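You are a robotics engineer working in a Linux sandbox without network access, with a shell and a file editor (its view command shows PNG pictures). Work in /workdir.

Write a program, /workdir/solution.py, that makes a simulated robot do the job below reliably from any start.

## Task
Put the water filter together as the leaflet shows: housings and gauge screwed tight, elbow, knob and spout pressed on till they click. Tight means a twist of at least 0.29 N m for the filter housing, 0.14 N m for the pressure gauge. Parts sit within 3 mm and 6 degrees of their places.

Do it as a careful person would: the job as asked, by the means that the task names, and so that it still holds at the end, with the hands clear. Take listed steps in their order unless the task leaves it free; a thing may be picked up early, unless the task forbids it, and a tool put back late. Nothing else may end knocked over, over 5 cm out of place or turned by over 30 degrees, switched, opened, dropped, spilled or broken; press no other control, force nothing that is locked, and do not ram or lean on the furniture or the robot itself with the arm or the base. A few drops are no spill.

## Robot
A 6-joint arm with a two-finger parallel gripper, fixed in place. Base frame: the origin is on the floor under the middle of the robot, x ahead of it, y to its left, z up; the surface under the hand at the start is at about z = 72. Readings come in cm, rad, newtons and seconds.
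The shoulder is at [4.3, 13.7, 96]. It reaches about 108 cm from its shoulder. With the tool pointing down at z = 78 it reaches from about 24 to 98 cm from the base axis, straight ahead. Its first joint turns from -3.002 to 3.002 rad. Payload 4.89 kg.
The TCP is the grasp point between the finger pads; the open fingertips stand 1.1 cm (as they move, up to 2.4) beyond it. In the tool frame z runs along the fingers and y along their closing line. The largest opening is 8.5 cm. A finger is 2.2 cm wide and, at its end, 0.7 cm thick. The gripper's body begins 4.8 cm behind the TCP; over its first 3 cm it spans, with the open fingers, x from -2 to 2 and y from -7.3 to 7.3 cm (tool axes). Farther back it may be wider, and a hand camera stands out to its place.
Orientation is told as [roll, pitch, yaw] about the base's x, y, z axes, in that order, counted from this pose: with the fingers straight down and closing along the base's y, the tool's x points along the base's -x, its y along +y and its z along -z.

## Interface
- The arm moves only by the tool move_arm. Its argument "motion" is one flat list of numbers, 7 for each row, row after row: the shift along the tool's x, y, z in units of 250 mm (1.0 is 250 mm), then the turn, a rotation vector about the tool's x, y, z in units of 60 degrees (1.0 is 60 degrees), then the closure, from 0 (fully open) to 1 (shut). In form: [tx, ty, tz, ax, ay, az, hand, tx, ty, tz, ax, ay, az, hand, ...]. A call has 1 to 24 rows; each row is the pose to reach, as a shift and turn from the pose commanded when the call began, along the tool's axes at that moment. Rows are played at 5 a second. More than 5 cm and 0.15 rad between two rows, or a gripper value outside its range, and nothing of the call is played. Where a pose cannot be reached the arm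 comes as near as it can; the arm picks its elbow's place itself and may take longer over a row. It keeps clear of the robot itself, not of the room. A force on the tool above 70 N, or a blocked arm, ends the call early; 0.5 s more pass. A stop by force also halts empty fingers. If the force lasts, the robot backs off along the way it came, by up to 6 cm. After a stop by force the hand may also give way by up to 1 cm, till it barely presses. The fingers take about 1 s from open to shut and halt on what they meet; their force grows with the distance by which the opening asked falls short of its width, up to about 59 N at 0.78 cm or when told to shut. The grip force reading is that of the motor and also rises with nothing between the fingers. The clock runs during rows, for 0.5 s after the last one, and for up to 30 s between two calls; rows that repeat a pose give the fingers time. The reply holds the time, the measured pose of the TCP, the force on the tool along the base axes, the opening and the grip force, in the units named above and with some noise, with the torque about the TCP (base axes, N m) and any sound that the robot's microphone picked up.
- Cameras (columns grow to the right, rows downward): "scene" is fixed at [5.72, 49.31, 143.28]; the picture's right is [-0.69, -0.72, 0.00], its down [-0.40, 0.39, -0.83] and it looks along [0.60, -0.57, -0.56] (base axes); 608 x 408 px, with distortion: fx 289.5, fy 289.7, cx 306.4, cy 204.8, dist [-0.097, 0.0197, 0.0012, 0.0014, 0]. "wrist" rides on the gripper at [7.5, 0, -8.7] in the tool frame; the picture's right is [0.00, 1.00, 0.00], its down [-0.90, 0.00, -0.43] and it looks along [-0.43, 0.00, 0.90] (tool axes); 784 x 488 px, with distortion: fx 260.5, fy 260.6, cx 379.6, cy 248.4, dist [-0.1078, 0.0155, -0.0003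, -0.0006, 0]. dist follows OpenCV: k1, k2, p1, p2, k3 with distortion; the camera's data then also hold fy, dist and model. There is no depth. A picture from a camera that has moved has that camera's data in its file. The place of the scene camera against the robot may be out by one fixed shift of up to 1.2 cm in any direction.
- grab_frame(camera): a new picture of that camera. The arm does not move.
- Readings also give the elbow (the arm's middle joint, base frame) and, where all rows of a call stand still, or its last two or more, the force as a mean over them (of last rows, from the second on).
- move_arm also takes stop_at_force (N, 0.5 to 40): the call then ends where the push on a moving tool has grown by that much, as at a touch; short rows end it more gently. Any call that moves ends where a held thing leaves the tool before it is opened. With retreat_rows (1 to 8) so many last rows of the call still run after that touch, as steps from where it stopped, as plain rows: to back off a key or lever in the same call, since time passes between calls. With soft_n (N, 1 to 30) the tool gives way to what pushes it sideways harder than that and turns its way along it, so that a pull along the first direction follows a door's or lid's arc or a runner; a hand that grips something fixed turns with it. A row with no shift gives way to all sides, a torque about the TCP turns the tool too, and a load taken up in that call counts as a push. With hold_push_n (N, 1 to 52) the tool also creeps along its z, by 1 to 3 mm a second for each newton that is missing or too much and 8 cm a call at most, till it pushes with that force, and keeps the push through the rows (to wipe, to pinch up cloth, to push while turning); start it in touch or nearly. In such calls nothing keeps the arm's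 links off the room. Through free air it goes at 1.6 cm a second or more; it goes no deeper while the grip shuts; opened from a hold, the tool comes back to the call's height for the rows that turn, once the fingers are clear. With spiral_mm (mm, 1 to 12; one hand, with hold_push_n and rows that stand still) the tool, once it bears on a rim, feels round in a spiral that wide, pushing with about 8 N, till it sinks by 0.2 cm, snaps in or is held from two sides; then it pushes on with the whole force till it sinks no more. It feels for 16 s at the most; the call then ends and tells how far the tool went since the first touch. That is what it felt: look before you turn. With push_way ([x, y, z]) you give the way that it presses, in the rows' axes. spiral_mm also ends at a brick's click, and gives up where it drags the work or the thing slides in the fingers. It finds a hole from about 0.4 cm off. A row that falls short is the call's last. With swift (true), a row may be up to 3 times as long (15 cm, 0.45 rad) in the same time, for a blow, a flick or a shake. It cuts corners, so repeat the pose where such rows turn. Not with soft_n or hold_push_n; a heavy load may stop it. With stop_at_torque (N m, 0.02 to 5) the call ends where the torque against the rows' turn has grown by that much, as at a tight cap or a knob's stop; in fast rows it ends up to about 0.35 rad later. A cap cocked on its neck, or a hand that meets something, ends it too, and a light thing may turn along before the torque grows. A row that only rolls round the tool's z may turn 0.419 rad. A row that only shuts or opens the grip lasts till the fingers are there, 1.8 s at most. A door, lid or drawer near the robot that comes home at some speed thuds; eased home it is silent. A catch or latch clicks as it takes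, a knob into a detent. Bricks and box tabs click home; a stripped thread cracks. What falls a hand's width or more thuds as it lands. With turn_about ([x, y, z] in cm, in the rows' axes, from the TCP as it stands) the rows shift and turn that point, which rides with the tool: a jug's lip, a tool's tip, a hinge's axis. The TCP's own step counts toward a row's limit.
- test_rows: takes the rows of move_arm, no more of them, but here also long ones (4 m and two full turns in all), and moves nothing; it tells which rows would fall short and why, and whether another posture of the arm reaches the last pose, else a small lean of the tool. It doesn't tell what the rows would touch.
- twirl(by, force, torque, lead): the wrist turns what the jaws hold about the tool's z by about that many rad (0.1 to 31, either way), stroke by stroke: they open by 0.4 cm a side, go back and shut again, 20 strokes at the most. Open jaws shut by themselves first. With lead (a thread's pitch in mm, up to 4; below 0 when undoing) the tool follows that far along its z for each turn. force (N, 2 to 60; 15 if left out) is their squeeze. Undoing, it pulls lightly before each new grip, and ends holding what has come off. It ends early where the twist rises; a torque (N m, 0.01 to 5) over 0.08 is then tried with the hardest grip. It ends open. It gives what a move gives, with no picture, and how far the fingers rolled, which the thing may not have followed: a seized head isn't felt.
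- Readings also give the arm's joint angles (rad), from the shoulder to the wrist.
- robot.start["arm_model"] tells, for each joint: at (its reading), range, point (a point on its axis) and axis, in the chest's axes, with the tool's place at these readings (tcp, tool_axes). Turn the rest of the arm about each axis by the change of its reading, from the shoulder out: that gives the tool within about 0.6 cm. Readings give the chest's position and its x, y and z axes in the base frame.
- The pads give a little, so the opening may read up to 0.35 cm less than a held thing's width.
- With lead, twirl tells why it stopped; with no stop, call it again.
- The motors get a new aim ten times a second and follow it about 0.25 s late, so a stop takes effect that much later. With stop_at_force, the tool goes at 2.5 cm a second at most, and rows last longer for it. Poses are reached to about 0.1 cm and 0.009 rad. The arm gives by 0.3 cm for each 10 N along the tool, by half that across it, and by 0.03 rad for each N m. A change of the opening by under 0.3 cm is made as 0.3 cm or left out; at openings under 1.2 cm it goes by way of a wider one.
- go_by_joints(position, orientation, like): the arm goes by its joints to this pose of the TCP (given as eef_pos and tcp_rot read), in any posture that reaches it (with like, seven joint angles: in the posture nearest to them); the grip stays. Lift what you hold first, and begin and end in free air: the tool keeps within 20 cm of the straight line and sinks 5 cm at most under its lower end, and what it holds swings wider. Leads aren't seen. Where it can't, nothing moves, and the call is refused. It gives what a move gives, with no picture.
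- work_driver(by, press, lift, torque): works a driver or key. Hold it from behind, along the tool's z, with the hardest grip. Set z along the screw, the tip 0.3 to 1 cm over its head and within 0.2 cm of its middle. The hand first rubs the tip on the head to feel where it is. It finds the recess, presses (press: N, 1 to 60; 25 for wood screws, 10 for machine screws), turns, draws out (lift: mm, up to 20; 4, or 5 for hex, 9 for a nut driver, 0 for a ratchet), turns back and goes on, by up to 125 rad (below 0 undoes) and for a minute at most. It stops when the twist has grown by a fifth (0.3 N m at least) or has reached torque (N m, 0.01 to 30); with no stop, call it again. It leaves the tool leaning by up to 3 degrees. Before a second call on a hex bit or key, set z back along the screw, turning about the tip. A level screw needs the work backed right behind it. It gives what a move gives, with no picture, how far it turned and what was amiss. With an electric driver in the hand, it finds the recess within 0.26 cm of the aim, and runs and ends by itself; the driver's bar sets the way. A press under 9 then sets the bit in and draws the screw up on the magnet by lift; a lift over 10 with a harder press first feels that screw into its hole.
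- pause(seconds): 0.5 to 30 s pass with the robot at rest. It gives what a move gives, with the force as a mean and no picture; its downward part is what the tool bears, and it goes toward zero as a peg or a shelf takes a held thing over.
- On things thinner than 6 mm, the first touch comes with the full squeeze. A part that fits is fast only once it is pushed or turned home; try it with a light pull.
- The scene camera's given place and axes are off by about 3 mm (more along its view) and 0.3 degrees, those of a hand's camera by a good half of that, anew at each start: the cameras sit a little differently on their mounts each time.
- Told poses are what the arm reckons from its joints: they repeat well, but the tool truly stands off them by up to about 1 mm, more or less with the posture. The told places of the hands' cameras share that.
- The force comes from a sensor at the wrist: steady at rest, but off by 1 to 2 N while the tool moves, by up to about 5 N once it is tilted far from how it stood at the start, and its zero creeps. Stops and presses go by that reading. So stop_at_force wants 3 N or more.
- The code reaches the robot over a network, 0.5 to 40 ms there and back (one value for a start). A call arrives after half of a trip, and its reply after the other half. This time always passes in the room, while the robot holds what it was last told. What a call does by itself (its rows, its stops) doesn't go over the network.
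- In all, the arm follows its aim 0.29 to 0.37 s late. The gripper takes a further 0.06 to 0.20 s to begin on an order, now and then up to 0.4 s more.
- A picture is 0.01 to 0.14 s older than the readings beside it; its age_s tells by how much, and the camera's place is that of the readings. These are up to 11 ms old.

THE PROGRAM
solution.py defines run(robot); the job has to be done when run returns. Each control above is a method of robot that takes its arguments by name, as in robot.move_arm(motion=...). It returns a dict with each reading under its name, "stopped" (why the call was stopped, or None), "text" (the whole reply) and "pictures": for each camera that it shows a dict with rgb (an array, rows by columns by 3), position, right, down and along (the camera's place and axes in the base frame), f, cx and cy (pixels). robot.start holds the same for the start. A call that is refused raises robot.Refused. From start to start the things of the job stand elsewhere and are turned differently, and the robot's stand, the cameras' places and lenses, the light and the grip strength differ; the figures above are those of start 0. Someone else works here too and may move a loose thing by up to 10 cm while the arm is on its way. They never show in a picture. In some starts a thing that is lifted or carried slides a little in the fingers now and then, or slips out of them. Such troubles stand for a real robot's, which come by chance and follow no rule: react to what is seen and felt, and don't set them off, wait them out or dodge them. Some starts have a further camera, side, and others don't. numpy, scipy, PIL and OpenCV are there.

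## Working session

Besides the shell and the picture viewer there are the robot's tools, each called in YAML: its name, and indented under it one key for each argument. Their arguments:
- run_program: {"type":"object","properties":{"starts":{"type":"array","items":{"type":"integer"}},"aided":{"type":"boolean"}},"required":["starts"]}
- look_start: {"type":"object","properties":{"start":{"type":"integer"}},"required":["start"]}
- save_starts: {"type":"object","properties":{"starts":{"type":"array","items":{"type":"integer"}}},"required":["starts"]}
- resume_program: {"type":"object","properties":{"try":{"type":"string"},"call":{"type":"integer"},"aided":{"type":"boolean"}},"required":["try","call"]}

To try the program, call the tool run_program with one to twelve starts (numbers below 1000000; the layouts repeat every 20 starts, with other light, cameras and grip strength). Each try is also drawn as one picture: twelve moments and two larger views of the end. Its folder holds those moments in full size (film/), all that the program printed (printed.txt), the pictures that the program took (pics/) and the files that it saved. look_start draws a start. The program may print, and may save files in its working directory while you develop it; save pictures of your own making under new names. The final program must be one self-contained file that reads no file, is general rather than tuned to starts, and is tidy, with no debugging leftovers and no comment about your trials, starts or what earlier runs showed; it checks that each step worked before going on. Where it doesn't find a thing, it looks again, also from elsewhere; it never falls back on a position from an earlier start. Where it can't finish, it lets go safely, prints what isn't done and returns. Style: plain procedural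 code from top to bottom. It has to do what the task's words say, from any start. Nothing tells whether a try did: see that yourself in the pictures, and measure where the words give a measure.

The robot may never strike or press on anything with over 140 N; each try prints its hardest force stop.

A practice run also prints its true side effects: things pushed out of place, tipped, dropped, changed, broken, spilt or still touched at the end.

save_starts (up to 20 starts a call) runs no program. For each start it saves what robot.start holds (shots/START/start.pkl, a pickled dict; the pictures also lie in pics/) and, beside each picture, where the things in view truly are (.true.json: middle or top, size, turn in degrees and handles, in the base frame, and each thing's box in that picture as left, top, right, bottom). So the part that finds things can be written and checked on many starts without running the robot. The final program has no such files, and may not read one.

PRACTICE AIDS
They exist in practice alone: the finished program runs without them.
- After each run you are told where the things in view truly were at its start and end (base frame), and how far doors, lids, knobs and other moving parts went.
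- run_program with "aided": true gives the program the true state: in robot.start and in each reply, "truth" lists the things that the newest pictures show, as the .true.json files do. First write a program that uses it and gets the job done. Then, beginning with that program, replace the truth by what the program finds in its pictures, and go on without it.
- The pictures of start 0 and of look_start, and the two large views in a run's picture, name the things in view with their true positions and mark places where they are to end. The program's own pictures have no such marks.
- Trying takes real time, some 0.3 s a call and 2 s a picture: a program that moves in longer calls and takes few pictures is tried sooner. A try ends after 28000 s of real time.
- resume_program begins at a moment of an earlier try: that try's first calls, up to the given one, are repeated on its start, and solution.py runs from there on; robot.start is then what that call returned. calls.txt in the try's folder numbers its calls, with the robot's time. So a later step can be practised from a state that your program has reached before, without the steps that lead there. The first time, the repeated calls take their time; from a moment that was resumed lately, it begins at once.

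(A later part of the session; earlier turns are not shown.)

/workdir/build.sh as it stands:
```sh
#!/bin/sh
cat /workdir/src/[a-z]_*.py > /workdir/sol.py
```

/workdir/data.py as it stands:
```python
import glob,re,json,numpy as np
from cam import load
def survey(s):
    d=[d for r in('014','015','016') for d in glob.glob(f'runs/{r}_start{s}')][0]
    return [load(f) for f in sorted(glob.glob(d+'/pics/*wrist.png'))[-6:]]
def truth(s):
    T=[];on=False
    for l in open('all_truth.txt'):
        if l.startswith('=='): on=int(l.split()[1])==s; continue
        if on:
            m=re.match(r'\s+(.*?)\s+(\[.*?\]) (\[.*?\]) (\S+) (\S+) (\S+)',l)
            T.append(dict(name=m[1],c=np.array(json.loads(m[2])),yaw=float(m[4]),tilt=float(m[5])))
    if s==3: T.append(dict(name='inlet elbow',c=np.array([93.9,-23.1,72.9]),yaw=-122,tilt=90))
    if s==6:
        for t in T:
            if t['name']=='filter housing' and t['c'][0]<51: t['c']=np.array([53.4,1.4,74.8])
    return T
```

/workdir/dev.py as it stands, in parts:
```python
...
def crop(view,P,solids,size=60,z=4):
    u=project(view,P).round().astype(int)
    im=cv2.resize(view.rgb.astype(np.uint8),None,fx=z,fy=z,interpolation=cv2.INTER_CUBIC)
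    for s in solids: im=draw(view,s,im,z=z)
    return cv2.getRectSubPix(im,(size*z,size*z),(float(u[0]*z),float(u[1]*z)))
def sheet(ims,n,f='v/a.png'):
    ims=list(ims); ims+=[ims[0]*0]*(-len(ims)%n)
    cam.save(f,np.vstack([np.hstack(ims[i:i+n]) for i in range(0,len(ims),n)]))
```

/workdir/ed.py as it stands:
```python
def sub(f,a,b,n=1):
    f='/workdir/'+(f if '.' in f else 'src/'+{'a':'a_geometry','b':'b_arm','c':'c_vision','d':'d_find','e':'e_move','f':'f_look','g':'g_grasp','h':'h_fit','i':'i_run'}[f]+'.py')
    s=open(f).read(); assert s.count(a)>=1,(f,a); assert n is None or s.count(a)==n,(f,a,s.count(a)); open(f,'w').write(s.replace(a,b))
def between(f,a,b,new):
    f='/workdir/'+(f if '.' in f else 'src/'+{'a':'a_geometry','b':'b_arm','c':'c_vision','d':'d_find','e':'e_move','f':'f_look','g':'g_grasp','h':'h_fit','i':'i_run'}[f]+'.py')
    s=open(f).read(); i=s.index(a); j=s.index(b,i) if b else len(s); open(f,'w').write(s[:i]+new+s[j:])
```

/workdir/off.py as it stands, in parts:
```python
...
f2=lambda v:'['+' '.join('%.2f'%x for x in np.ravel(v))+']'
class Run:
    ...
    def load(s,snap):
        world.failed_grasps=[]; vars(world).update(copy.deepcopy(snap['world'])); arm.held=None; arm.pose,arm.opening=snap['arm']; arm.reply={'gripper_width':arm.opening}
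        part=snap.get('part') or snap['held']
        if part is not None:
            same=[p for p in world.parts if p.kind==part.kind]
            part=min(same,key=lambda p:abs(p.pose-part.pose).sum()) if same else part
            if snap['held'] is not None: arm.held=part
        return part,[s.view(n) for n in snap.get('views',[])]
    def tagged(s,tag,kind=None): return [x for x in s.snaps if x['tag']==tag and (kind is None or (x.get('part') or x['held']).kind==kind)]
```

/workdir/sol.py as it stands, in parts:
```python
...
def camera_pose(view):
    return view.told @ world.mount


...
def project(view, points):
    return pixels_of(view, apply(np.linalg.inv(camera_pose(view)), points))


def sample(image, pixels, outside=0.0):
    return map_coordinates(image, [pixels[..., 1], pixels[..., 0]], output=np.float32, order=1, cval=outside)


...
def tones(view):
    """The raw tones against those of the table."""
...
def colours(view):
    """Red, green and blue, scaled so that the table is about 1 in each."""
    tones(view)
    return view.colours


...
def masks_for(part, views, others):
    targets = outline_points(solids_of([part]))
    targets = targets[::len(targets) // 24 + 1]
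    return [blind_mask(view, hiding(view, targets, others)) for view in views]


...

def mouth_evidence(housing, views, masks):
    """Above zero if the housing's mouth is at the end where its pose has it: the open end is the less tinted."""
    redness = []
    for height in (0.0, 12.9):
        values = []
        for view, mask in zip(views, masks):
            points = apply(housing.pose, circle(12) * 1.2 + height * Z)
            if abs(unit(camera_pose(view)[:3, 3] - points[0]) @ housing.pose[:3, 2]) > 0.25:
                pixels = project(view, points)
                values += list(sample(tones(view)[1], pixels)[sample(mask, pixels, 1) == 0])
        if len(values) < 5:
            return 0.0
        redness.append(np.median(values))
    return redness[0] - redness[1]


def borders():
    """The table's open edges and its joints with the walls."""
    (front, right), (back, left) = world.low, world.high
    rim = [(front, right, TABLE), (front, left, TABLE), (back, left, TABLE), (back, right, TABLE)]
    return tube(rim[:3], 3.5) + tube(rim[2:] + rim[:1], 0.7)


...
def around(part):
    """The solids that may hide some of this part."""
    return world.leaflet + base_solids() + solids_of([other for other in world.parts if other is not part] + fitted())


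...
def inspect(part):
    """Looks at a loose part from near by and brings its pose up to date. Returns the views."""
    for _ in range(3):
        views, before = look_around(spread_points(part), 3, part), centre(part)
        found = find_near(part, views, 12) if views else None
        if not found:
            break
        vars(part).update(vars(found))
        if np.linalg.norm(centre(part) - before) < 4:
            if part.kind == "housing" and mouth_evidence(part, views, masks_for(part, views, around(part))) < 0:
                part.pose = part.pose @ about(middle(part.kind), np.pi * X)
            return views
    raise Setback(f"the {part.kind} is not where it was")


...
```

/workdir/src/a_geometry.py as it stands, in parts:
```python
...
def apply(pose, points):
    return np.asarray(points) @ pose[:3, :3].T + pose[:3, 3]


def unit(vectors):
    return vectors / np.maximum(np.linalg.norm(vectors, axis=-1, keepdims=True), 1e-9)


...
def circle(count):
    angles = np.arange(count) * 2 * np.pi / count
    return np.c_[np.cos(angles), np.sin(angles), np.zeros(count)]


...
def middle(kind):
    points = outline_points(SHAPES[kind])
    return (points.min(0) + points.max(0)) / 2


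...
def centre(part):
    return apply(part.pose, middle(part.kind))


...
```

```bash
cd /workdir && ./L 033_start38 | cut -c1-190 | head -70; echo ------; ./L 033_start28 | cut -c1-190 | head -70
```

```text
/workdir/runs/033_start38
BASE sup 0.88 seen [72.26 -6.61] 0.24 known [72.26 -6.60] 0.21 ([72.2, -6.6], -90.0)
SURVEY 35s base [72.26 -6.60] 0.21 ([72.2, -6.6, 75.4], -90.0) mount [-0.01 0.09 -0.23] [-0.22 0.10 -0.20]
   soft2.06 knob2.13 elbo2.12 hous2.42 hous1.61 hous1.73 carb1.82 seal2.10 seal2.08 seal2.04 sedi1.54 gaug1.93 spou1.32
STEP 0 elbow call 33 cpu 36
BASE sup 0.88 seen [72.23 -6.63] 0.23 known [72.26 -6.60] 0.21 ([72.2, -6.6], -90.0)
INSPECT 1s elbow c[65.42 -44.75 73.49] tilt 92.5 head -101.0 ERR[-0.08 0.05 -0.01] ttilt 90.0 tyaw 80.0 merit 2.16 sup 0.59 agr 0.79 [18, 19, 20]
PLAN none 0.8s
PLAN none 0.8s
PLAN none 0.8s
PLAN none 0.8s
PLAN none 0.8s
PLAN none 0.8s
PLAN none 0.8s
PLAN none 0.8s
PLAN none 0.8s
PLAN none 0.8s
PLAN none 0.8s
DRAG True
INSPECT 1s elbow c[65.99 -42.93 73.49] tilt 92.9 head -98.0 ERR[-0.11 0.07 -0.01] ttilt 90.0 tyaw 83.0 merit 2.21 sup 0.64 agr 0.78 [21, 22, 23]
PLAN none 0.7s
PLAN none 0.8s
PLAN none 0.8s
PLAN none 0.8s
PLAN none 0.8s
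PLAN none 0.7s
PLAN none 0.7s
PLAN none 0.7s
PLAN none 0.7s
PLAN none 0.8s
PLAN 0.8s hold [-0.60 0.00 1.60] cost 2.94 tilt 12 spin -98 -> [49.28 3.08 73.16] tilt 12 spin -8
PLAN 0.1s hold [0.00 0.00 8.40] cost 0.00 tilt 0 spin -45 -> [56.00 0.58 72.00] tilt 0 spin -15
INSPECT 1s carbon c[71.20 -42.78 77.83] tilt 0.1 head 0.7 ERR[-0.00 0.02 0.03] ttilt 0.0 tyaw -90.0 merit 1.89 sup 0.64 agr 0.77 [24, 25, 26]
PLAN 0.1s hold [0.00 0.00 8.40] cost 0.00 tilt 0 spin -45 -> [56.01 0.59 72.00] tilt 0 spin -15
HOVER True carbon c[71.19 -42.80 77.80] tilt 0.1 head 0.6 ERR[-0.01 0.00 0.00] ttilt 0.0 tyaw -90.0 sup 0.66 agr 0.73/0.76 27
REF carbon c[71.21 -42.78 77.80] tilt 0.1 head 0.7 ERR[0.01 0.02 -0.10] ttilt 0.0 tyaw -90.0 w 3.76
GRIP 29 kept carbon c[55.96 0.58 80.27] tilt 0.2 head 30.5 ERR[-0.04 -0.02 -0.03] ttilt 0.0 tyaw -60.0
INSPECT 1s elbow c[66.01 -42.93 73.50] tilt 93.8 head -97.8 ERR[-0.09 0.07 0.00] ttilt 90.0 tyaw 83.0 merit 2.22 sup 0.64 agr 0.79 [30, 31, 32]
PLAN none 0.8s
PLAN none 0.8s
PLAN none 0.8s
PLAN 0.8s hold [-0.60 0.00 1.60] cost 3.03 tilt 13 spin 82 -> [48.50 4.19 73.00] tilt 11 spin 0
PLAN none 1.0s
PLAN none 1.1s
PLAN 0.4s hold [0.65 0.00 2.40] cost 1.10 tilt 35 spin -90 -> [48.43 2.84 72.70] tilt 55 spin -60
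HOVER True elbow c[66.01 -42.92 73.53] tilt 94.1 head -97.9 ERR[-0.09 0.08 0.03] ttilt 90.0 tyaw 83.0 sup 0.63 agr 0.73/0.77 33
REF elbow c[65.98 -42.91 73.53] tilt 94.1 head -97.9 ERR[-0.02 0.09 0.03] ttilt 90.0 tyaw 83.0 w 3.28
GRIP 35 kept elbow c[47.91 2.54 76.00] tilt 90.0 head -179.9 ERR[0.01 0.04 -0.10] ttilt 86.0 tyaw 1.0
INSPECT 1s elbow c[47.85 2.67 72.93] tilt 91.9 head 179.3 ERR[0.05 0.07 0.03] ttilt 90.0 tyaw 0.0 merit 2.21 sup 0.61 agr 0.82 [36, 37, 38]
PLAN none 0.8s
PLAN none 1.0s
PLAN 0.3s hold [0.65 0.00 2.40] cost 1.10 tilt 35 spin -91 -> [48.43 2.84 72.70] tilt 57 spin -60
HOVER True elbow c[47.86 2.68 72.91] tilt 93.4 head 179.8 ERR[0.06 0.08 0.01] ttilt 90.0 tyaw 0.0 sup 0.67 agr 0.89/0.86 39
REF elbow c[47.92 2.68 72.91] tilt 93.4 head 179.8 ERR[0.12 0.08 0.01] ttilt 90.0 tyaw 0.0 w 3.33
GRIP 41 kept elbow c[47.99 2.62 77.32] tilt 0.3 head -150.0 ERR[0.09 0.02 -0.08] ttilt 3.0 tyaw 35.0
INSPECT 1s elbow c[47.95 2.65 73.59] tilt 0.0 head -144.9 ERR[0.05 0.05 -0.01] ttilt 0.0 tyaw 34.0 merit 2.20 sup 0.61 agr 0.79 [42, 43, 44]
PLAN 0.1s hold [0.65 0.00 2.40] cost 0.68 tilt 12 spin 125 -> [67.68 4.56 75.90] tilt 12 spin 0
HOVER True elbow c[47.94 2.64 73.57] tilt 0.0 head -145.1 ERR[0.04 0.04 -0.03] ttilt 0.0 tyaw 34.0 sup 0.64 agr 0.80/0.80 45
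REF elbow c[47.94 2.65 73.57] tilt 0.0 head -145.1 ERR[0.04 0.05 -0.03] ttilt 0.0 tyaw 34.0 w 3.28
GRIP 47 kept elbow c[67.68 4.99 81.98] tilt 0.1 head 90.3 ERR[-0.02 -0.11 -0.12] ttilt 0.0 tyaw -90.0
NOTE 183 6 None [0.10 -0.60 0.90] stopped in row 2: it sank and bears again, or is h
LANDED 75.91
NOTE 193 None snap [-6.00 0.10 26.80] 
PRESSED snap
INSPECT 1s knob c[76.90 -31.59 73.68] tilt 0.0 head -0.0 ERR[-0.00 0.01 -0.02] ttilt 0.0 tyaw 118.0 merit 2.15 sup 0.53 agr 0.83 [48, 49, 50]
PLAN 2.0s hold [0.00 0.00 1.30] cost 1.09 tilt 35 spin 0 -> [86.00 -31.41 72.00] tilt 35 spin 15
HOVER True knob c[76.90 -31.59 73.65] tilt 0.0 head -0.0 ERR[0.00 0.01 -0.05] ttilt 0.0 tyaw 118.0 sup 0.54 agr 0.84/0.84 51
REF knob c[76.90 -31.67 73.65] tilt 0.0 head -0.0 ERR[0.00 0.03 -0.05] ttilt 0.0 tyaw 118.0 w 2.96
GRIP 53 kept knob c[85.98 -31.44 76.13] tilt 0.3 head 14.9 ERR[-0.02 -0.04 -0.07] ttilt 1.0 tyaw 133.0
INSPECT 1s knob c[85.91 -31.48 73.09] tilt 0.0 head -0.0 ERR[-0.09 0.02 -0.01] ttilt 0.0 tyaw 133.0 merit 2.21 sup 0.57 agr 0.82 [54, 55, 56]
------
/workdir/runs/033_start28
BASE sup 0.87 seen [81.36 14.32] 1.22 known [81.42 14.29] 1.21 ([81.4, 14.2], -89.0)
SURVEY 37s base [81.42 14.29] 1.21 ([81.4, 14.2, 75.4], -89.0) mount [0.03 0.24 -0.35] [-0.07 0.10 -0.37]
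   soft2.00 knob2.11 elbo2.03 hous2.29 hous1.33 hous1.38 carb2.02 seal1.93 seal1.90 seal1.87 sedi1.58 gaug1.93 spou1.51
STEP 0 elbow call 34 cpu 37
BASE sup 0.87 seen [81.34 14.30] 1.23 known [81.42 14.29] 1.21 ([81.4, 14.2], -89.0)
INSPECT 2s elbow c[99.21 -7.44 72.89] tilt 89.1 head -156.2 ERR[0.01 0.26 -0.01] ttilt 90.0 tyaw 27.0 merit 2.16 sup 0.55 agr 0.79 [19, 20, 21]
PLAN none 0.4s
PLAN none 0.5s
PLAN none 0.5s
PLAN 0.5s hold [0.00 0.00 1.60] cost 3.48 tilt 55 spin -156 -> [47.50 -2.46 73.00] tilt 55 spin -0
PLAN none 1.0s
PLAN 0.2s hold [0.65 0.00 2.40] cost 1.14 tilt 35 spin -90 -> [47.88 -1.34 72.00] tilt 55 spin -14
HOVER True elbow c[99.21 -7.47 72.85] tilt 88.9 head -156.3 ERR[0.01 0.23 -0.05] ttilt 90.0 tyaw 27.0 sup 0.46 agr 0.72/0.78 22
REF elbow c[99.20 -7.43 72.85] tilt 88.9 head -156.3 ERR[0.10 0.07 -0.05] ttilt 90.0 tyaw 26.0 w 3.25
GRIP 24 kept elbow c[47.95 -0.83 76.02] tilt 90.1 head -0.2 ERR[-0.05 0.07 0.22] ttilt 91.0 tyaw -179.0
INSPECT 1s elbow c[47.81 -0.79 72.89] tilt 90.1 head -0.3 ERR[-0.19 0.11 -0.01] ttilt 90.0 tyaw -179.0 merit 2.35 sup 0.68 agr 0.85 [25, 26, 27]
PLAN none 0.9s
PLAN 0.2s hold [0.65 0.00 2.40] cost 1.15 tilt 35 spin -90 -> [47.88 -1.34 72.00] tilt 55 spin -14
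HOVER True elbow c[47.80 -0.79 72.89] tilt 90.2 head 0.1 ERR[-0.20 0.11 -0.01] ttilt 90.0 tyaw -179.0 sup 0.69 agr 0.82/0.84 28
REF elbow c[47.84 -0.79 72.89] tilt 90.2 head 0.1 ERR[-0.16 0.11 -0.01] ttilt 90.0 tyaw -179.0 w 3.31
GRIP 30 kept elbow c[47.95 -0.80 76.60] tilt 0.2 head 76.0 ERR[-0.05 -0.00 0.20] ttilt 0.0 tyaw -98.0
INSPECT 1s elbow c[47.87 -0.71 73.60] tilt 0.0 head 81.6 ERR[-0.13 -0.01 -0.00] ttilt 0.0 tyaw -98.0 merit 2.27 sup 0.70 agr 0.80 [31, 32, 33]
PLAN 0.1s hold [0.65 0.00 2.40] cost 0.76 tilt 0 spin -8 -> [76.67 25.38 75.90] tilt 0 spin 1
HOVER True elbow c[47.88 -0.71 73.59] tilt 0.0 head 81.4 ERR[-0.12 -0.01 -0.01] ttilt 0.0 tyaw -98.0 sup 0.70 agr 0.84/0.83 34
REF elbow c[47.89 -0.68 73.59] tilt 0.0 head 81.4 ERR[-0.11 -0.08 -0.01] ttilt 1.0 tyaw -98.0 w 3.28
GRIP 36 kept elbow c[76.57 25.93 81.98] tilt 0.1 head 91.3 ERR[-0.13 -0.07 -0.02] ttilt 1.0 tyaw -88.0
NOTE 123 6 None [0.10 0.30 0.80] stopped in row 2: it sank and bears again, or is h
LANDED 75.92
NOTE 136 None snap [-6.90 0.80 27.80] 
PRESSED snap
INSPECT 1s knob c[95.20 -14.04 73.09] tilt 0.0 head -0.0 ERR[-0.10 0.16 -0.01] ttilt 0.0 tyaw -60.0 merit 2.29 sup 0.59 agr 0.83 [37, 38, 39]
PLAN 0.1s hold [0.00 0.00 1.30] cost 0.29 tilt 12 spin -14 -> [60.00 3.14 72.00] tilt 12 spin -14
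HOVER True knob c[95.20 -14.07 73.07] tilt 0.0 head -0.0 ERR[-0.10 0.13 -0.03] ttilt 0.0 tyaw -60.0 sup 0.56 agr 0.86/0.85 40
REF knob c[95.19 -14.11 73.07] tilt 0.0 head -0.0 ERR[-0.11 -0.01 -0.03] ttilt 0.0 tyaw -60.0 w 2.99
GRIP 42 kept knob c[59.97 3.07 76.05] tilt 0.0 head -0.1 ERR[-0.13 0.07 -0.05] ttilt 0.0 tyaw -60.0
INSPECT 1s knob c[59.98 3.15 73.05] tilt 0.0 head -0.0 ERR[-0.12 0.15 -0.05] ttilt 0.0 tyaw -60.0 merit 2.28 sup 0.61 agr 0.85 [43, 44, 45]
PLAN none 2.7s
PLAN 1.4s hold [0.00 0.00 1.30] cost 0.91 tilt 35 spin 76 -> [52.00 6.24 74.20] tilt 56 spin -97
HOVER True knob c[60.02 3.16 73.04] tilt 0.0 head -0.0 ERR[-0.08 0.16 -0.06] ttilt 0.0 tyaw -60.0 sup 0.60 agr 0.85/0.86 46
REF knob c[60.04 3.15 73.04] tilt 0.0 head -0.0 ERR[0.04 0.05 -0.06] ttilt 0.0 tyaw -60.0 w 2.99
GRIP 48 kept knob c[52.03 5.23 77.21] tilt 89.8 head 180.0 ERR[0.03 0.13 0.01] ttilt 89.0 tyaw 179.0
INSPECT 1s knob c[51.10 5.59 73.49] tilt 90.4 head -179.3 ERR[-0.10 0.19 -0.01] ttilt 86.0 tyaw 179.0 merit 2.04 sup 0.58 agr 0.83 [49, 50, 51]
PLAN none 1.4s
PLAN 0.3s hold [0.00 0.00 1.30] cost 0.82 tilt 45 spin 91 -> [60.00 3.14 74.90] tilt 45 spin -15
HOVER True knob c[51.09 5.55 73.40] tilt 86.5 head 179.0 ERR[-0.11 0.15 -0.10] ttilt 86.0 tyaw 179.0 sup 0.55 agr 0.81/0.83 52
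REF knob c[51.04 5.55 73.40] tilt 86.5 head 179.0 ERR[-0.06 0.15 -0.10] ttilt 86.0 tyaw 178.0 w 2.99
GRIP 54 kept knob c[59.93 3.14 76.69] tilt 179.7 head 75.0 ERR[-0.07 0.04 -0.01] ttilt 179.0 tyaw 97.0
INSPECT 1s knob c[59.83 3.21 73.11] tilt 0.0 head -0.0 merit 2.24 sup 0.61 agr 0.84 [55, 56, 57]
```

```bash
cd /workdir && cat off.py dev.py | head -90; ls runs/033_start28 runs/033_start28/pics | tail -12
```

```text
"""offline access to a run"""
import sol, numpy as np, cv2, glob, pickle, cam, sys, copy, time
from sol import *
from dev import crop, sheet, draw
f2=lambda v:'['+' '.join('%.2f'%x for x in np.ravel(v))+']'
class Run:
    def __init__(s,pre):
        s.d=sorted(glob.glob('/workdir/runs/'+pre+'*'))[-1]; s.snaps=pickle.load(open(s.d+'/snap.pk','rb')); s.V={v['n']:v for v in pickle.load(open(s.d+'/views.pk','rb'))}
        s.files=sorted(f for f in glob.glob(s.d+'/pics/*wrist.png') if not f.split('/')[-1].startswith('000')); s.files.sort(key=lambda f:int(f.split('/')[-1].split('_')[0]))
    def view(s,n):
        v=s.V[n]; r=make_view(cam.load(s.files[n-1]),v['tool'],v['opening']); r.n=n; r.truth=v['truth']; return r
    def load(s,snap):
        world.failed_grasps=[]; vars(world).update(copy.deepcopy(snap['world'])); arm.held=None; arm.pose,arm.opening=snap['arm']; arm.reply={'gripper_width':arm.opening}
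        part=snap.get('part') or snap['held']
        if part is not None:
            same=[p for p in world.parts if p.kind==part.kind]
            part=min(same,key=lambda p:abs(p.pose-part.pose).sum()) if same else part
            if snap['held'] is not None: arm.held=part
        return part,[s.view(n) for n in snap.get('views',[])]
    def tagged(s,tag,kind=None): return [x for x in s.snaps if x['tag']==tag and (kind is None or (x.get('part') or x['held']).kind==kind)]
import sol, numpy as np, cv2, glob
from sol import *
import data, cam
MOUNT_T=np.eye(4); MOUNT_T[:3,3]=[7.5,0,-8.7]
a=unit(np.array([-0.43,0,0.90])); MOUNT_T[:3,:3]=np.c_[Y,np.cross(a,Y),a]
def view_of(c,opening=0.):
    T=shift(*c['position']); T[:3,:3]=np.c_[c['right'],c['down'],c['along']]
    return make_view(c,T@np.linalg.inv(MOUNT_T),opening)
def survey_views(s):
    world.mount=np.eye(4); vs=[view_of(c) for c in data.survey(s)]; learn_colour_cast(vs); return vs
def draw(view,solids,im=None,col=(0,255,0),z=1):
    im=view.rgb.astype(np.uint8).copy() if im is None else im
    p,uv,n=outer_edge(view,solids,view.hand*0)
    for u in uv: cv2.circle(im,tuple(((u+.5)*z-.5).round().astype(int)),0 if z==1 else 1,col,-1)
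    return im
def crop(view,P,solids,size=60,z=4):
    u=project(view,P).round().astype(int)
    im=cv2.resize(view.rgb.astype(np.uint8),None,fx=z,fy=z,interpolation=cv2.INTER_CUBIC)
    for s in solids: im=draw(view,s,im,z=z)
    return cv2.getRectSubPix(im,(size*z,size*z),(float(u[0]*z),float(u[1]*z)))
def sheet(ims,n,f='v/a.png'):
    ims=list(ims); ims+=[ims[0]*0]*(-len(ims)%n)
    cam.save(f,np.vstack([np.hstack(ims[i:i+n]) for i in range(0,len(ims),n)]))
240_wrist.json
240_wrist.png
246_wrist.json
246_wrist.png
251_wrist.json
251_wrist.png
263_wrist.json
263_wrist.png
265_wrist.json
265_wrist.png
267_wrist.json
267_wrist.png
```

View /workdir/runs/033_start28/film.png

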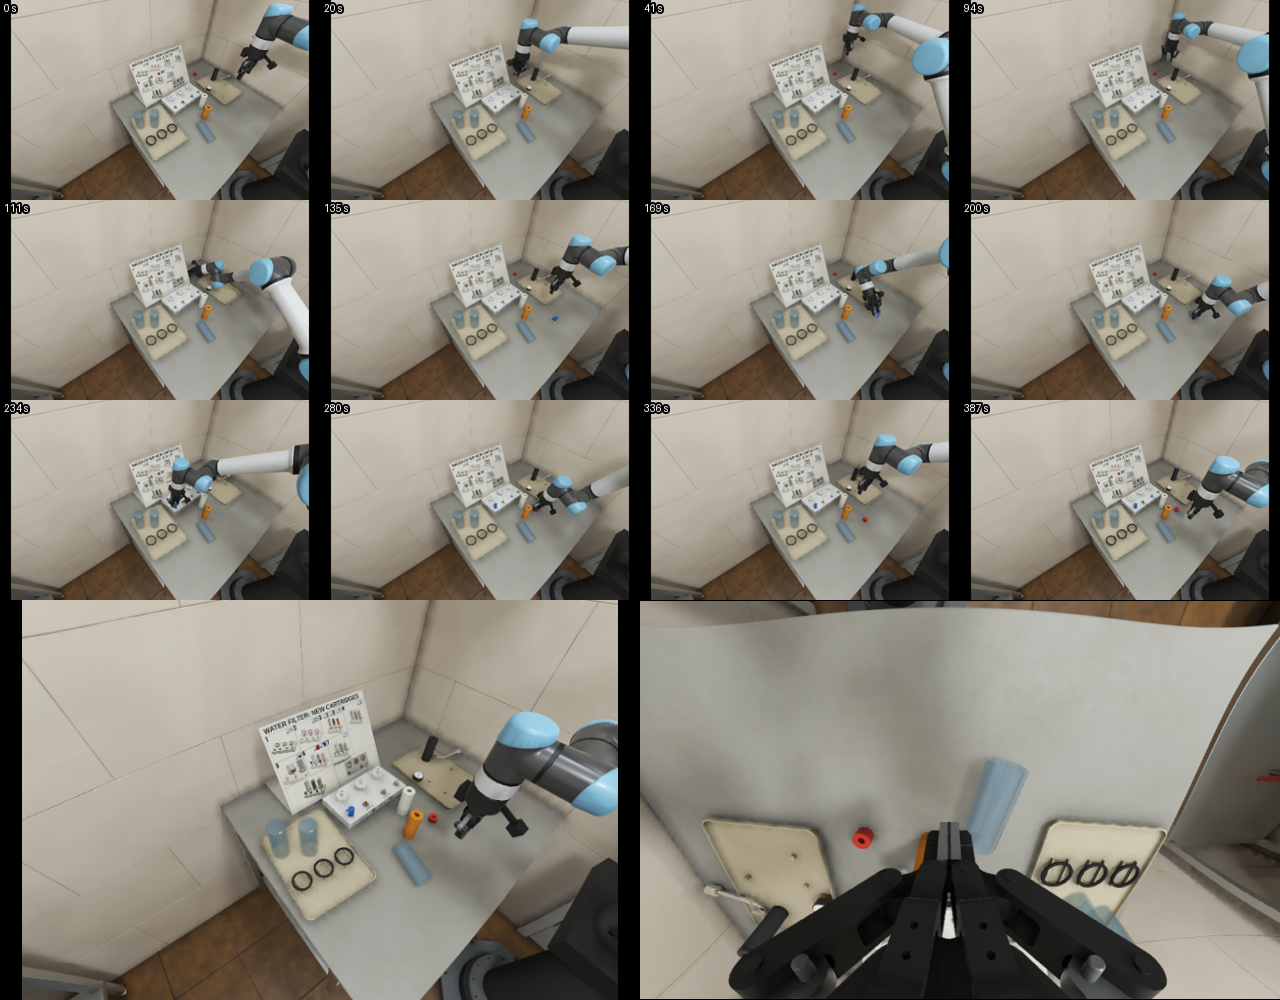

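```bash
cd /workdir && cat > t23.py <<'E'
from off import *
R=Run('033_start28'); ims=[]
for s in R.tagged('inspect','knob')[1:]:
    part,views=R.load(s)
    for v in views: ims.append(crop(v,centre(part),[],size=50,z=6))
sheet(ims,3)
E
python t23.py; cat src/c_vision.py
```

```text
# ---------------------------------------------------------------- pictures

def told_pose(camera):
    pose = shift(*camera["position"])
    pose[:3, :3] = Rotation.from_matrix(np.transpose([camera["right"], camera["down"], camera["along"]])).as_matrix()
    return pose


def make_view(camera, tool, opening):
    """A picture with its camera, and with a mask of the pixels that show the hand."""
    lens = np.array([[camera["f"], 0, camera["cx"]], [0, camera["fy"], camera["cy"]], [0, 0, 1]])
    view = SimpleNamespace(told=told_pose(camera), tool=tool, rgb=np.array(camera["rgb"]), lens=lens,
                           dist=np.array(camera["dist"]), tones=None, looks={})
    rows, columns = view.rgb.shape[:2]
    pixels = grid(np.arange(1.5, rows, 4), np.arange(1.5, columns, 4))[..., ::-1]
    flat = cv2.undistortPointsIter(pixels.reshape(-1, 1, 2), lens, view.dist, None, None, (3, 30, 1e-6))[:, 0]
    rays = unit(np.c_[flat, np.ones(len(flat))])
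    spheres = hand_spheres(round(opening, 1))
    spheres = spheres[(spheres[:, 0] < 3) & (spheres[:, 2] > -11)]
    places = apply(np.linalg.inv(camera_pose(view)) @ tool, spheres[:, :3])
    along = rays @ places.T
    margin = np.where(spheres[:, 3] > 0.8, 0.55, 0.25)
    covered = ((along > 0) & ((places ** 2).sum(1) - along ** 2 < (spheres[:, 3] + margin) ** 2)).any(1)
    view.hand = cv2.resize(covered.reshape(pixels.shape[:2]).astype(np.uint8), (columns, rows))
    view.hand[:3] = view.hand[-3:] = view.hand[:, :3] = view.hand[:, -3:] = 1
    return view


def camera_pose(view):
    return view.told @ world.mount


def pixels_of(view, local):
    """Pixels of points given in the camera's frame; far outside the picture for those out of its field."""
    depth = np.maximum(local[..., 2], 1e-3)
    x, y = local[..., 0] / depth, local[..., 1] / depth
    k1, k2, p1, p2, k3 = view.dist
    square = x * x + y * y
    scale = 1 + square * (k1 + square * (k2 + square * k3))
    bent = np.stack([x * scale + 2 * p1 * x * y + p2 * (square + 2 * x * x),
                     y * scale + p1 * (square + 2 * y * y) + 2 * p2 * x * y], -1)
    bent = np.where(square[..., None] < 5, bent, 2 * unit(np.stack([x, y], -1)))
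    return bent * np.diag(view.lens)[:2] + view.lens[:2, 2]


def project(view, points):
    return pixels_of(view, apply(np.linalg.inv(camera_pose(view)), points))


def sample(image, pixels, outside=0.0):
    return map_coordinates(image, [pixels[..., 1], pixels[..., 0]], output=np.float32, order=1, cval=outside)


def seen_values(view, image, points):
    pixels = project(view, points)
    return sample(image, pixels)[sample(view.hand, pixels, 1) == 0]


def channels(view):
    return np.moveaxis(cv2.GaussianBlur(view.rgb.astype(np.float32), (0, 0), 0.6) + 8, -1, 0)


def raw_tones(view):
    """Log brightness, redness and blueness of each pixel."""
    red, green, blue = np.log(channels(view))
    return (red + green + blue) / 3, red - green, blue - green


def learn_colour_cast(views):
    """The bare front of the table serves as the grey card."""
    points = grid(np.arange(37, 50), np.arange(-30, 30), [TABLE])
    world.cast = [np.median(np.concatenate([seen_values(view, raw_tones(view)[i], points) for view in views]))
                  for i in (1, 2)]


def tones(view):
    """The raw tones against those of the table."""
    if view.tones is None:
        light, red, blue = raw_tones(view)
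        level = np.percentile(seen_values(view, light, grid(np.arange(35, 100), np.arange(-45, 45), [TABLE])), 45)
        view.tones = [light - level] + [cv2.GaussianBlur(tone - cast, (0, 0), 0.8)
                                        for tone, cast in zip((red, blue), world.cast)]
        view.colours = channels(view) / np.exp(level + np.insert(world.cast, 1, 0)).astype(np.float32)[:, None, None]
    return view.tones


def colours(view):
    """Red, green and blue, scaled so that the table is about 1 in each."""
    tones(view)
    return view.colours


def surroundings(light, size=31):
    small = cv2.resize(np.clip(128 + 80 * light, 0, 255).astype(np.uint8), None, fx=0.25, fy=0.25)
    return (cv2.resize(cv2.medianBlur(small, size), light.shape[::-1]).astype(np.float32) - 128) / 80


def likeness(view, kind):
    """How much each pixel looks like a thing of that kind, from 0 to 1. The view keeps the last few of these."""
    if kind not in view.looks:
        light, red, blue = tones(view)
        plain = 1 - ramp(np.hypot(red, blue), 0.2, 0.35)
        dark = ramp(-light, 0.4, 0.85) * plain
        white = ramp(light - surroundings(light), 0.0, 0.25) * ramp(blue - red, -0.12, -0.04) * ramp(red, -0.1, -0.05)
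        if kind == "knob":
            image = ramp(red + 0.7 * blue, 0.25, 0.6)
        elif kind in ("softener", "brass"):
            image = ramp(-blue - 0.5 * red, 0.25, 0.55)
        elif kind == "elbow":
            image = ramp(blue - red, 0.35, 0.75)
        elif kind == "housing":
            image = ramp(-red, 0.015, 0.085) * (1 - ramp(blue - red, 0.45, 0.7))
        elif kind == "tray":
            image = ramp(red - blue + 0.2 * light, -0.05, 0.2) * plain
        elif kind in ("seal", "carbon", "dark"):
            image = dark
        elif kind in ("sediment", "white"):
            image = white
        elif kind == "gauge":
            image = np.maximum(dark, white)
        elif kind == "spout":
            sheen = light + 3.5 * blue
            image = ramp(sheen - surroundings(sheen, 9), -0.03, 0.22)
        else:
            smooth = cv2.GaussianBlur(light, (0, 0), 0.7)
            slope = np.hypot(*np.gradient(smooth))
            image = ramp(cv2.GaussianBlur(slope, (0, 0), 1.2), 0.008, 0.05)
        view.looks = {**dict(list(view.looks.items())[-3:]), kind: image.astype(np.float32)}
    return view.looks[kind]


def blind_mask(view, solids, margin=2):
    """Pixels that show the hand or one of these solids."""
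    mask = np.zeros_like(view.hand)
    for solid in solids:
        cv2.fillConvexPoly(mask, cv2.convexHull(project(view, corners(solid)).round().astype(np.int32)), 1)
    return cv2.dilate(mask, np.ones((2 * margin + 1,) * 2, np.uint8)) | view.hand


def fuse(views, images, masks, points, doubt=0.3):
    """Mean of what the views show at these points in space, and how many views see each of them."""
    total = count = 0
    for view, image, mask in zip(views, images, masks):
        pixels = project(view, points).astype(np.float32)
        free = 1.0 - cv2.remap(mask, pixels, None, cv2.INTER_NEAREST, borderValue=1)
        total = total + free * cv2.remap(image, pixels, None, cv2.INTER_LINEAR)
        count = count + free
    return (total / (count + doubt)).astype(np.float32), count


# ---------------------------------------------------------------- fitting shapes to edges

def silhouette(solids, eye):
    """Points on the outlines of rods as seen from the eye: places, tangents and the middles of their rods."""
    found = []
    for pose, (radius, half) in solids:
        x, y, z = apply(np.linalg.inv(pose), eye)
        if radius < 0.55 and half > 0.1:
            rims = np.zeros((0, 3))
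        else:
            rims = circle(int(12 + 10 * radius))
        for end in (-1, 1):
            edge = rims[(rims @ (x, y, 0) > radius) != (end * z > half)]
            found.append((pose, edge * radius + end * half * Z, np.cross(Z, edge)))
        if np.hypot(x, y) > radius:
            count = int(half / 0.25) + 1
            heights = (np.arange(count) + 0.5) * 2 * half / count - half
            for angle in np.arctan2(y, x) + np.array([-1, 1]) * np.arccos(radius / np.hypot(x, y)):
                side = radius * np.array([np.cos(angle), np.sin(angle), 0])
                found.append((pose, side + heights[:, None] * Z, np.tile(Z, (count, 1))))
    return (np.vstack([apply(pose, points) for pose, points, _ in found]),
            np.vstack([tangents @ pose[:3, :3].T for pose, _, tangents in found]),
            np.vstack([np.tile(pose[:3, 3], (len(points), 1)) for pose, points, _ in found]))


def outer_edge(view, solids, mask):
    """The stretches of the solids' outline that stand against the background: places, pixels and normals."""
    points, tangents, middles = silhouette(solids, camera_pose(view)[:3, 3])
    pixels = project(view, points)
    normals = unit(project(view, points + 0.01 * tangents) - pixels)[:, ::-1] * (1, -1)
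    normals *= np.sign(((pixels - project(view, middles)) * normals).sum(1))[:, None]
    keep = (sample(mask, pixels, 1) == 0) & (sample(mask, pixels + 2 * normals, 1) == 0)
    if len(solids) > 1:
        own = np.zeros_like(mask)
        for solid in solids:
            hull = cv2.convexHull((project(view, corners(solid)) * 16).astype(np.int32))
            cv2.fillConvexPoly(own, hull, 1, shift=4)
        keep &= sample(own, pixels + 2.5 * normals) < 0.5
    return points[keep], pixels[keep], normals[keep]


def find_edges(view, mix, pixels, normals, reach):
    """Offset in pixels to the best edge within reach along each normal, and its weight.

    mix weighs red, green and blue into what falls off outward at the edge; None takes any contrast.
    """
    steps, spacing = np.linspace(-reach - 2, reach + 2, 41, retstep=True)
    line = pixels[:, None] + steps[None, :, None] * normals[:, None]
    slopes = np.stack([gaussian_filter1d(sample(colour, line), 0.8 / spacing, order=1) / spacing
                       for colour in colours(view)], -1)
    strength = np.linalg.norm(slopes, axis=-1) if mix is None else -slopes @ mix
    rated = np.sqrt(np.maximum(strength, 0)) * (1 - 0.5 * (steps / reach) ** 2)
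    best = np.where(abs(steps) <= reach, rated, -9).argmax(1)
    before, peak, after = (strength[np.arange(len(best)), best + i] for i in (-1, 0, 1))
    between = np.clip(0.5 * (before - after) / np.minimum(before - 2 * peak + after, -1e-6), -2, 2)
    return steps[best] + between * spacing, ramp(peak, 0.012, 0.06)


def faces(view, solid):
    """Whether the solid shows; a thin disc is a mark that shows only from its front."""
    pose, half = solid
    return half[-1] > 0.1 or unit(camera_pose(view)[:3, 3] - pose[:3, 3]) @ pose[:3, 2] > 0.25


def fit_shape(cues, pose, views, masks, spread, reach, axes=np.eye(3), calibrate=False):
    """Moves the pose till the outlines lie on edges in all views; returns it and the share of them borne out.

    A cue is a list of solids and the colour mix of their edge. spread tells how far the pose may be off:
    three shifts and three turns, in the given axes. With calibrate the camera's seat is corrected as well.
    """
    own_pivot = outline_points(cues[0][0]).mean(0)
    stiffness = 1 / np.r_[spread, [0.5, 0.5, 0.5, 0.005, 0.005, 0.005] if calibrate else [1e-6] * 6] ** 2
    moved, support = np.zeros(12), 0.0
    for share in (1, 1, 0.6, 0.4, 0.2, 0, 0):
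        pivot, found = apply(pose, own_pivot), []
        for (view, mask), (solids, mix) in product(zip(views, masks), cues):
            solids = [solid for solid in placed(pose, solids) if faces(view, solid)]
            points, pixels, normals = outer_edge(view, solids, mask) if solids else ([], [], [])
            if len(points) < 5:
                continue
            to_camera = np.linalg.inv(camera_pose(view))
            local = apply(to_camera, points)
            scale = view.lens[0, 0] / np.linalg.norm(local, axis=1).mean()
            span = max(share * reach * scale, 1.5 + 0.05 * scale)
            miss, weight = find_edges(view, mix, pixels, normals, span)
            pull = np.stack([((pixels_of(view, local + 0.01 * axis) - pixels) * normals).sum(1) * 100
                             for axis in (X, Y, Z)], 1)
            true_pull = pull @ to_camera[:3, :3]
            rows = np.c_[true_pull @ axes, np.cross(points - pivot, true_pull) @ axes, -pull, -np.cross(local, pull)]
            hits = weight * np.exp(-0.5 * (miss / (0.4 + 0.04 * scale)) ** 2)
            found.append((rows / span, miss / span, weight, hits))
        if not found:
            return pose, 0.0
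        rows, misses, weights, hits = (np.concatenate(item) for item in zip(*found))
        step = np.zeros(12)
        for width in (1, 0.5, 0.3, 0.3):
            trust = weights / (1 + ((misses - rows @ step) / width) ** 2) * (8 if calibrate else 400 / (len(rows) + 50))
            step = np.linalg.solve((rows.T * trust) @ rows + np.diag(stiffness),
                                   (rows.T * trust) @ misses - stiffness * moved)
        moved += step
        pose = shift(*axes @ step[:3]) @ about(pivot, axes @ step[3:6]) @ pose
        if calibrate:
            world.mount = world.mount @ shift(*step[6:9]) @ turn(step[9:])
        support = hits.sum() / (len(hits) + 10)
    return pose, support


def agreement(patches, pose, views, masks):
    """How well the solids, painted in their looks one over the other, match the pictures, against what is around."""
    inside, around = [], []
    for view, mask in zip(views, masks):
        labels = np.zeros_like(mask)
        for label, (solids, _) in enumerate(patches, 1):
            for solid in placed(pose, solids):
                if faces(view, solid):
                    hull = cv2.convexHull((project(view, corners(solid)) * 16).astype(np.int32))
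                    cv2.fillConvexPoly(labels, hull, label, shift=4)
        band = cv2.dilate(labels, np.ones((9, 9), np.uint8)) & ~cv2.dilate(labels, np.ones((3, 3), np.uint8))
        around.append(likeness(view, patches[0][1])[(band > 0) & (labels == 0) & (mask == 0)])
        inside += [likeness(view, look)[(labels == label) & (mask == 0)] for label, (_, look) in enumerate(patches, 1)]
    inside, around = np.concatenate(inside), np.concatenate(around)
    return inside.sum() / (len(inside) + 30) - around.sum() / (len(around) + 30)
```

View /workdir/v/a.png

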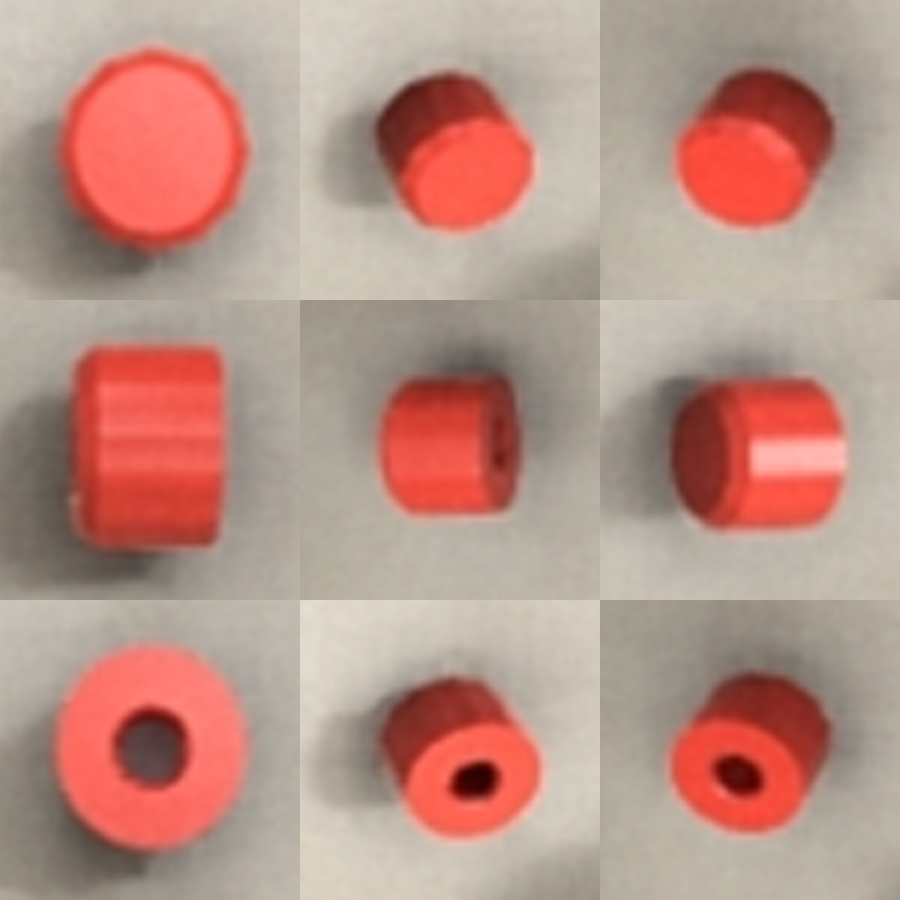

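```bash
cd /workdir && cat > e2.py <<'E'
from ed import *
between('d','def mouth_evidence','def borders','''def tint_evidence(housing, views, masks):
    """Above zero if the housing's mouth is at the end where its pose has it: the open end is the less tinted."""
    redness = []
    for height in (0.0, 12.9):
        values = []
        for view, mask in zip(views, masks):
            points = apply(housing.pose, circle(12) * 1.2 + height * Z)
            if abs(unit(camera_pose(view)[:3, 3] - points[0]) @ housing.pose[:3, 2]) > 0.25:
                pixels = project(view, points)
                values += list(sample(tones(view)[1], pixels)[sample(mask, pixels, 1) == 0])
        if len(values) < 5:
            return 0.0
        redness.append(np.median(values))
    return redness[0] - redness[1]


def hole_evidence(knob, views, masks):
    """Above zero if the knob's mouth is at the end where its pose has it: the open end is dark in the middle."""
    evidence = 0.0
    for (view, mask), (height, side) in product(zip(views, masks), ((0.0, -1), (2.2, 1))):
        facing = side * unit(camera_pose(view)[:3, 3] - apply(knob.pose, height * Z)) @ knob.pose[:3, 2]
        rings = [project(view, apply(knob.pose, circle(12) * radius + height * Z)) for radius in (0.25, 0.95)]
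        if facing > 0.25 and not sample(mask, rings[1], 1).any():
            inner, outer = (np.median(sample(colours(view)[0], ring)) for ring in rings)
            evidence += side * facing * (max(inner / outer, 0.7) - 0.9)
    return evidence


MOUTH_EVIDENCE = {"housing": tint_evidence, "knob": hole_evidence}


''')
sub('f','''            if part.kind == "housing" and mouth_evidence(part, views, masks_for(part, views, around(part))) < 0:
''','''            evidence = MOUTH_EVIDENCE.get(part.kind)
            if evidence and evidence(part, views, masks_for(part, views, around(part))) < 0:
''')
E
cat ed.py; python e2.py && ./build.sh && cat > t23.py <<'E'
from off import *
for pre in ['033_start28','033_start38']+['031_start%d'%n for n in (26,31,32,35,38,39)]+['030_start%d'%n for n in (3,4,5,7)]:
    R=Run(pre)
    for s in R.tagged('inspect','knob'):
        part,views=R.load(s)
        m=masks_for(part,views,around(part))
        print(pre,'tilt %.0f'%np.degrees(np.arccos(np.clip(part.pose[2,2],-1,1))),f2([hole_evidence(part,[v],[k]) for v,k in zip(views,m)]))
E
python t23.py
```

```text
def sub(f,a,b,n=1):
    f='/workdir/'+(f if '.' in f else 'src/'+{'a':'a_geometry','b':'b_arm','c':'c_vision','d':'d_find','e':'e_move','f':'f_look','g':'g_grasp','h':'h_fit','i':'i_run'}[f]+'.py')
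    s=open(f).read(); assert s.count(a)>=1,(f,a); assert n is None or s.count(a)==n,(f,a,s.count(a)); open(f,'w').write(s.replace(a,b))
def between(f,a,b,new):
    f='/workdir/'+(f if '.' in f else 'src/'+{'a':'a_geometry','b':'b_arm','c':'c_vision','d':'d_find','e':'e_move','f':'f_look','g':'g_grasp','h':'h_fit','i':'i_run'}[f]+'.py')
    s=open(f).read(); i=s.index(a); j=s.index(b,i) if b else len(s); open(f,'w').write(s[:i]+new+s[j:])
033_start28 tilt 0 [0.11 0.10 0.09]
033_start28 tilt 0 [0.10 0.08 0.09]
033_start28 tilt 90 [0.00 0.02 0.05]
033_start28 tilt 0 [-0.20 -0.15 -0.15]
033_start38 tilt 0 [0.10 0.09 0.08]
033_start38 tilt 0 [0.10 0.09 0.08]
033_start38 tilt 0 [0.10 0.10 0.08]
031_start26 tilt 0 [0.09 0.09 0.10]
031_start31 tilt 0 [0.09 0.09 0.09]
031_start32 tilt 0 [0.09 0.09 0.09]
031_start35 tilt 0 [0.10 0.09 0.09]
031_start38 tilt 0 [0.10 0.10 0.08]
031_start39 tilt 0 [0.10 0.09 0.09]
030_start3 tilt 0 [0.10 0.09 0.09]
030_start4 tilt 0 [0.10 0.08 0.09]
030_start5 tilt 0 [0.10 0.09 0.09]
030_start7 tilt 0 [0.09 0.09 0.09]
```

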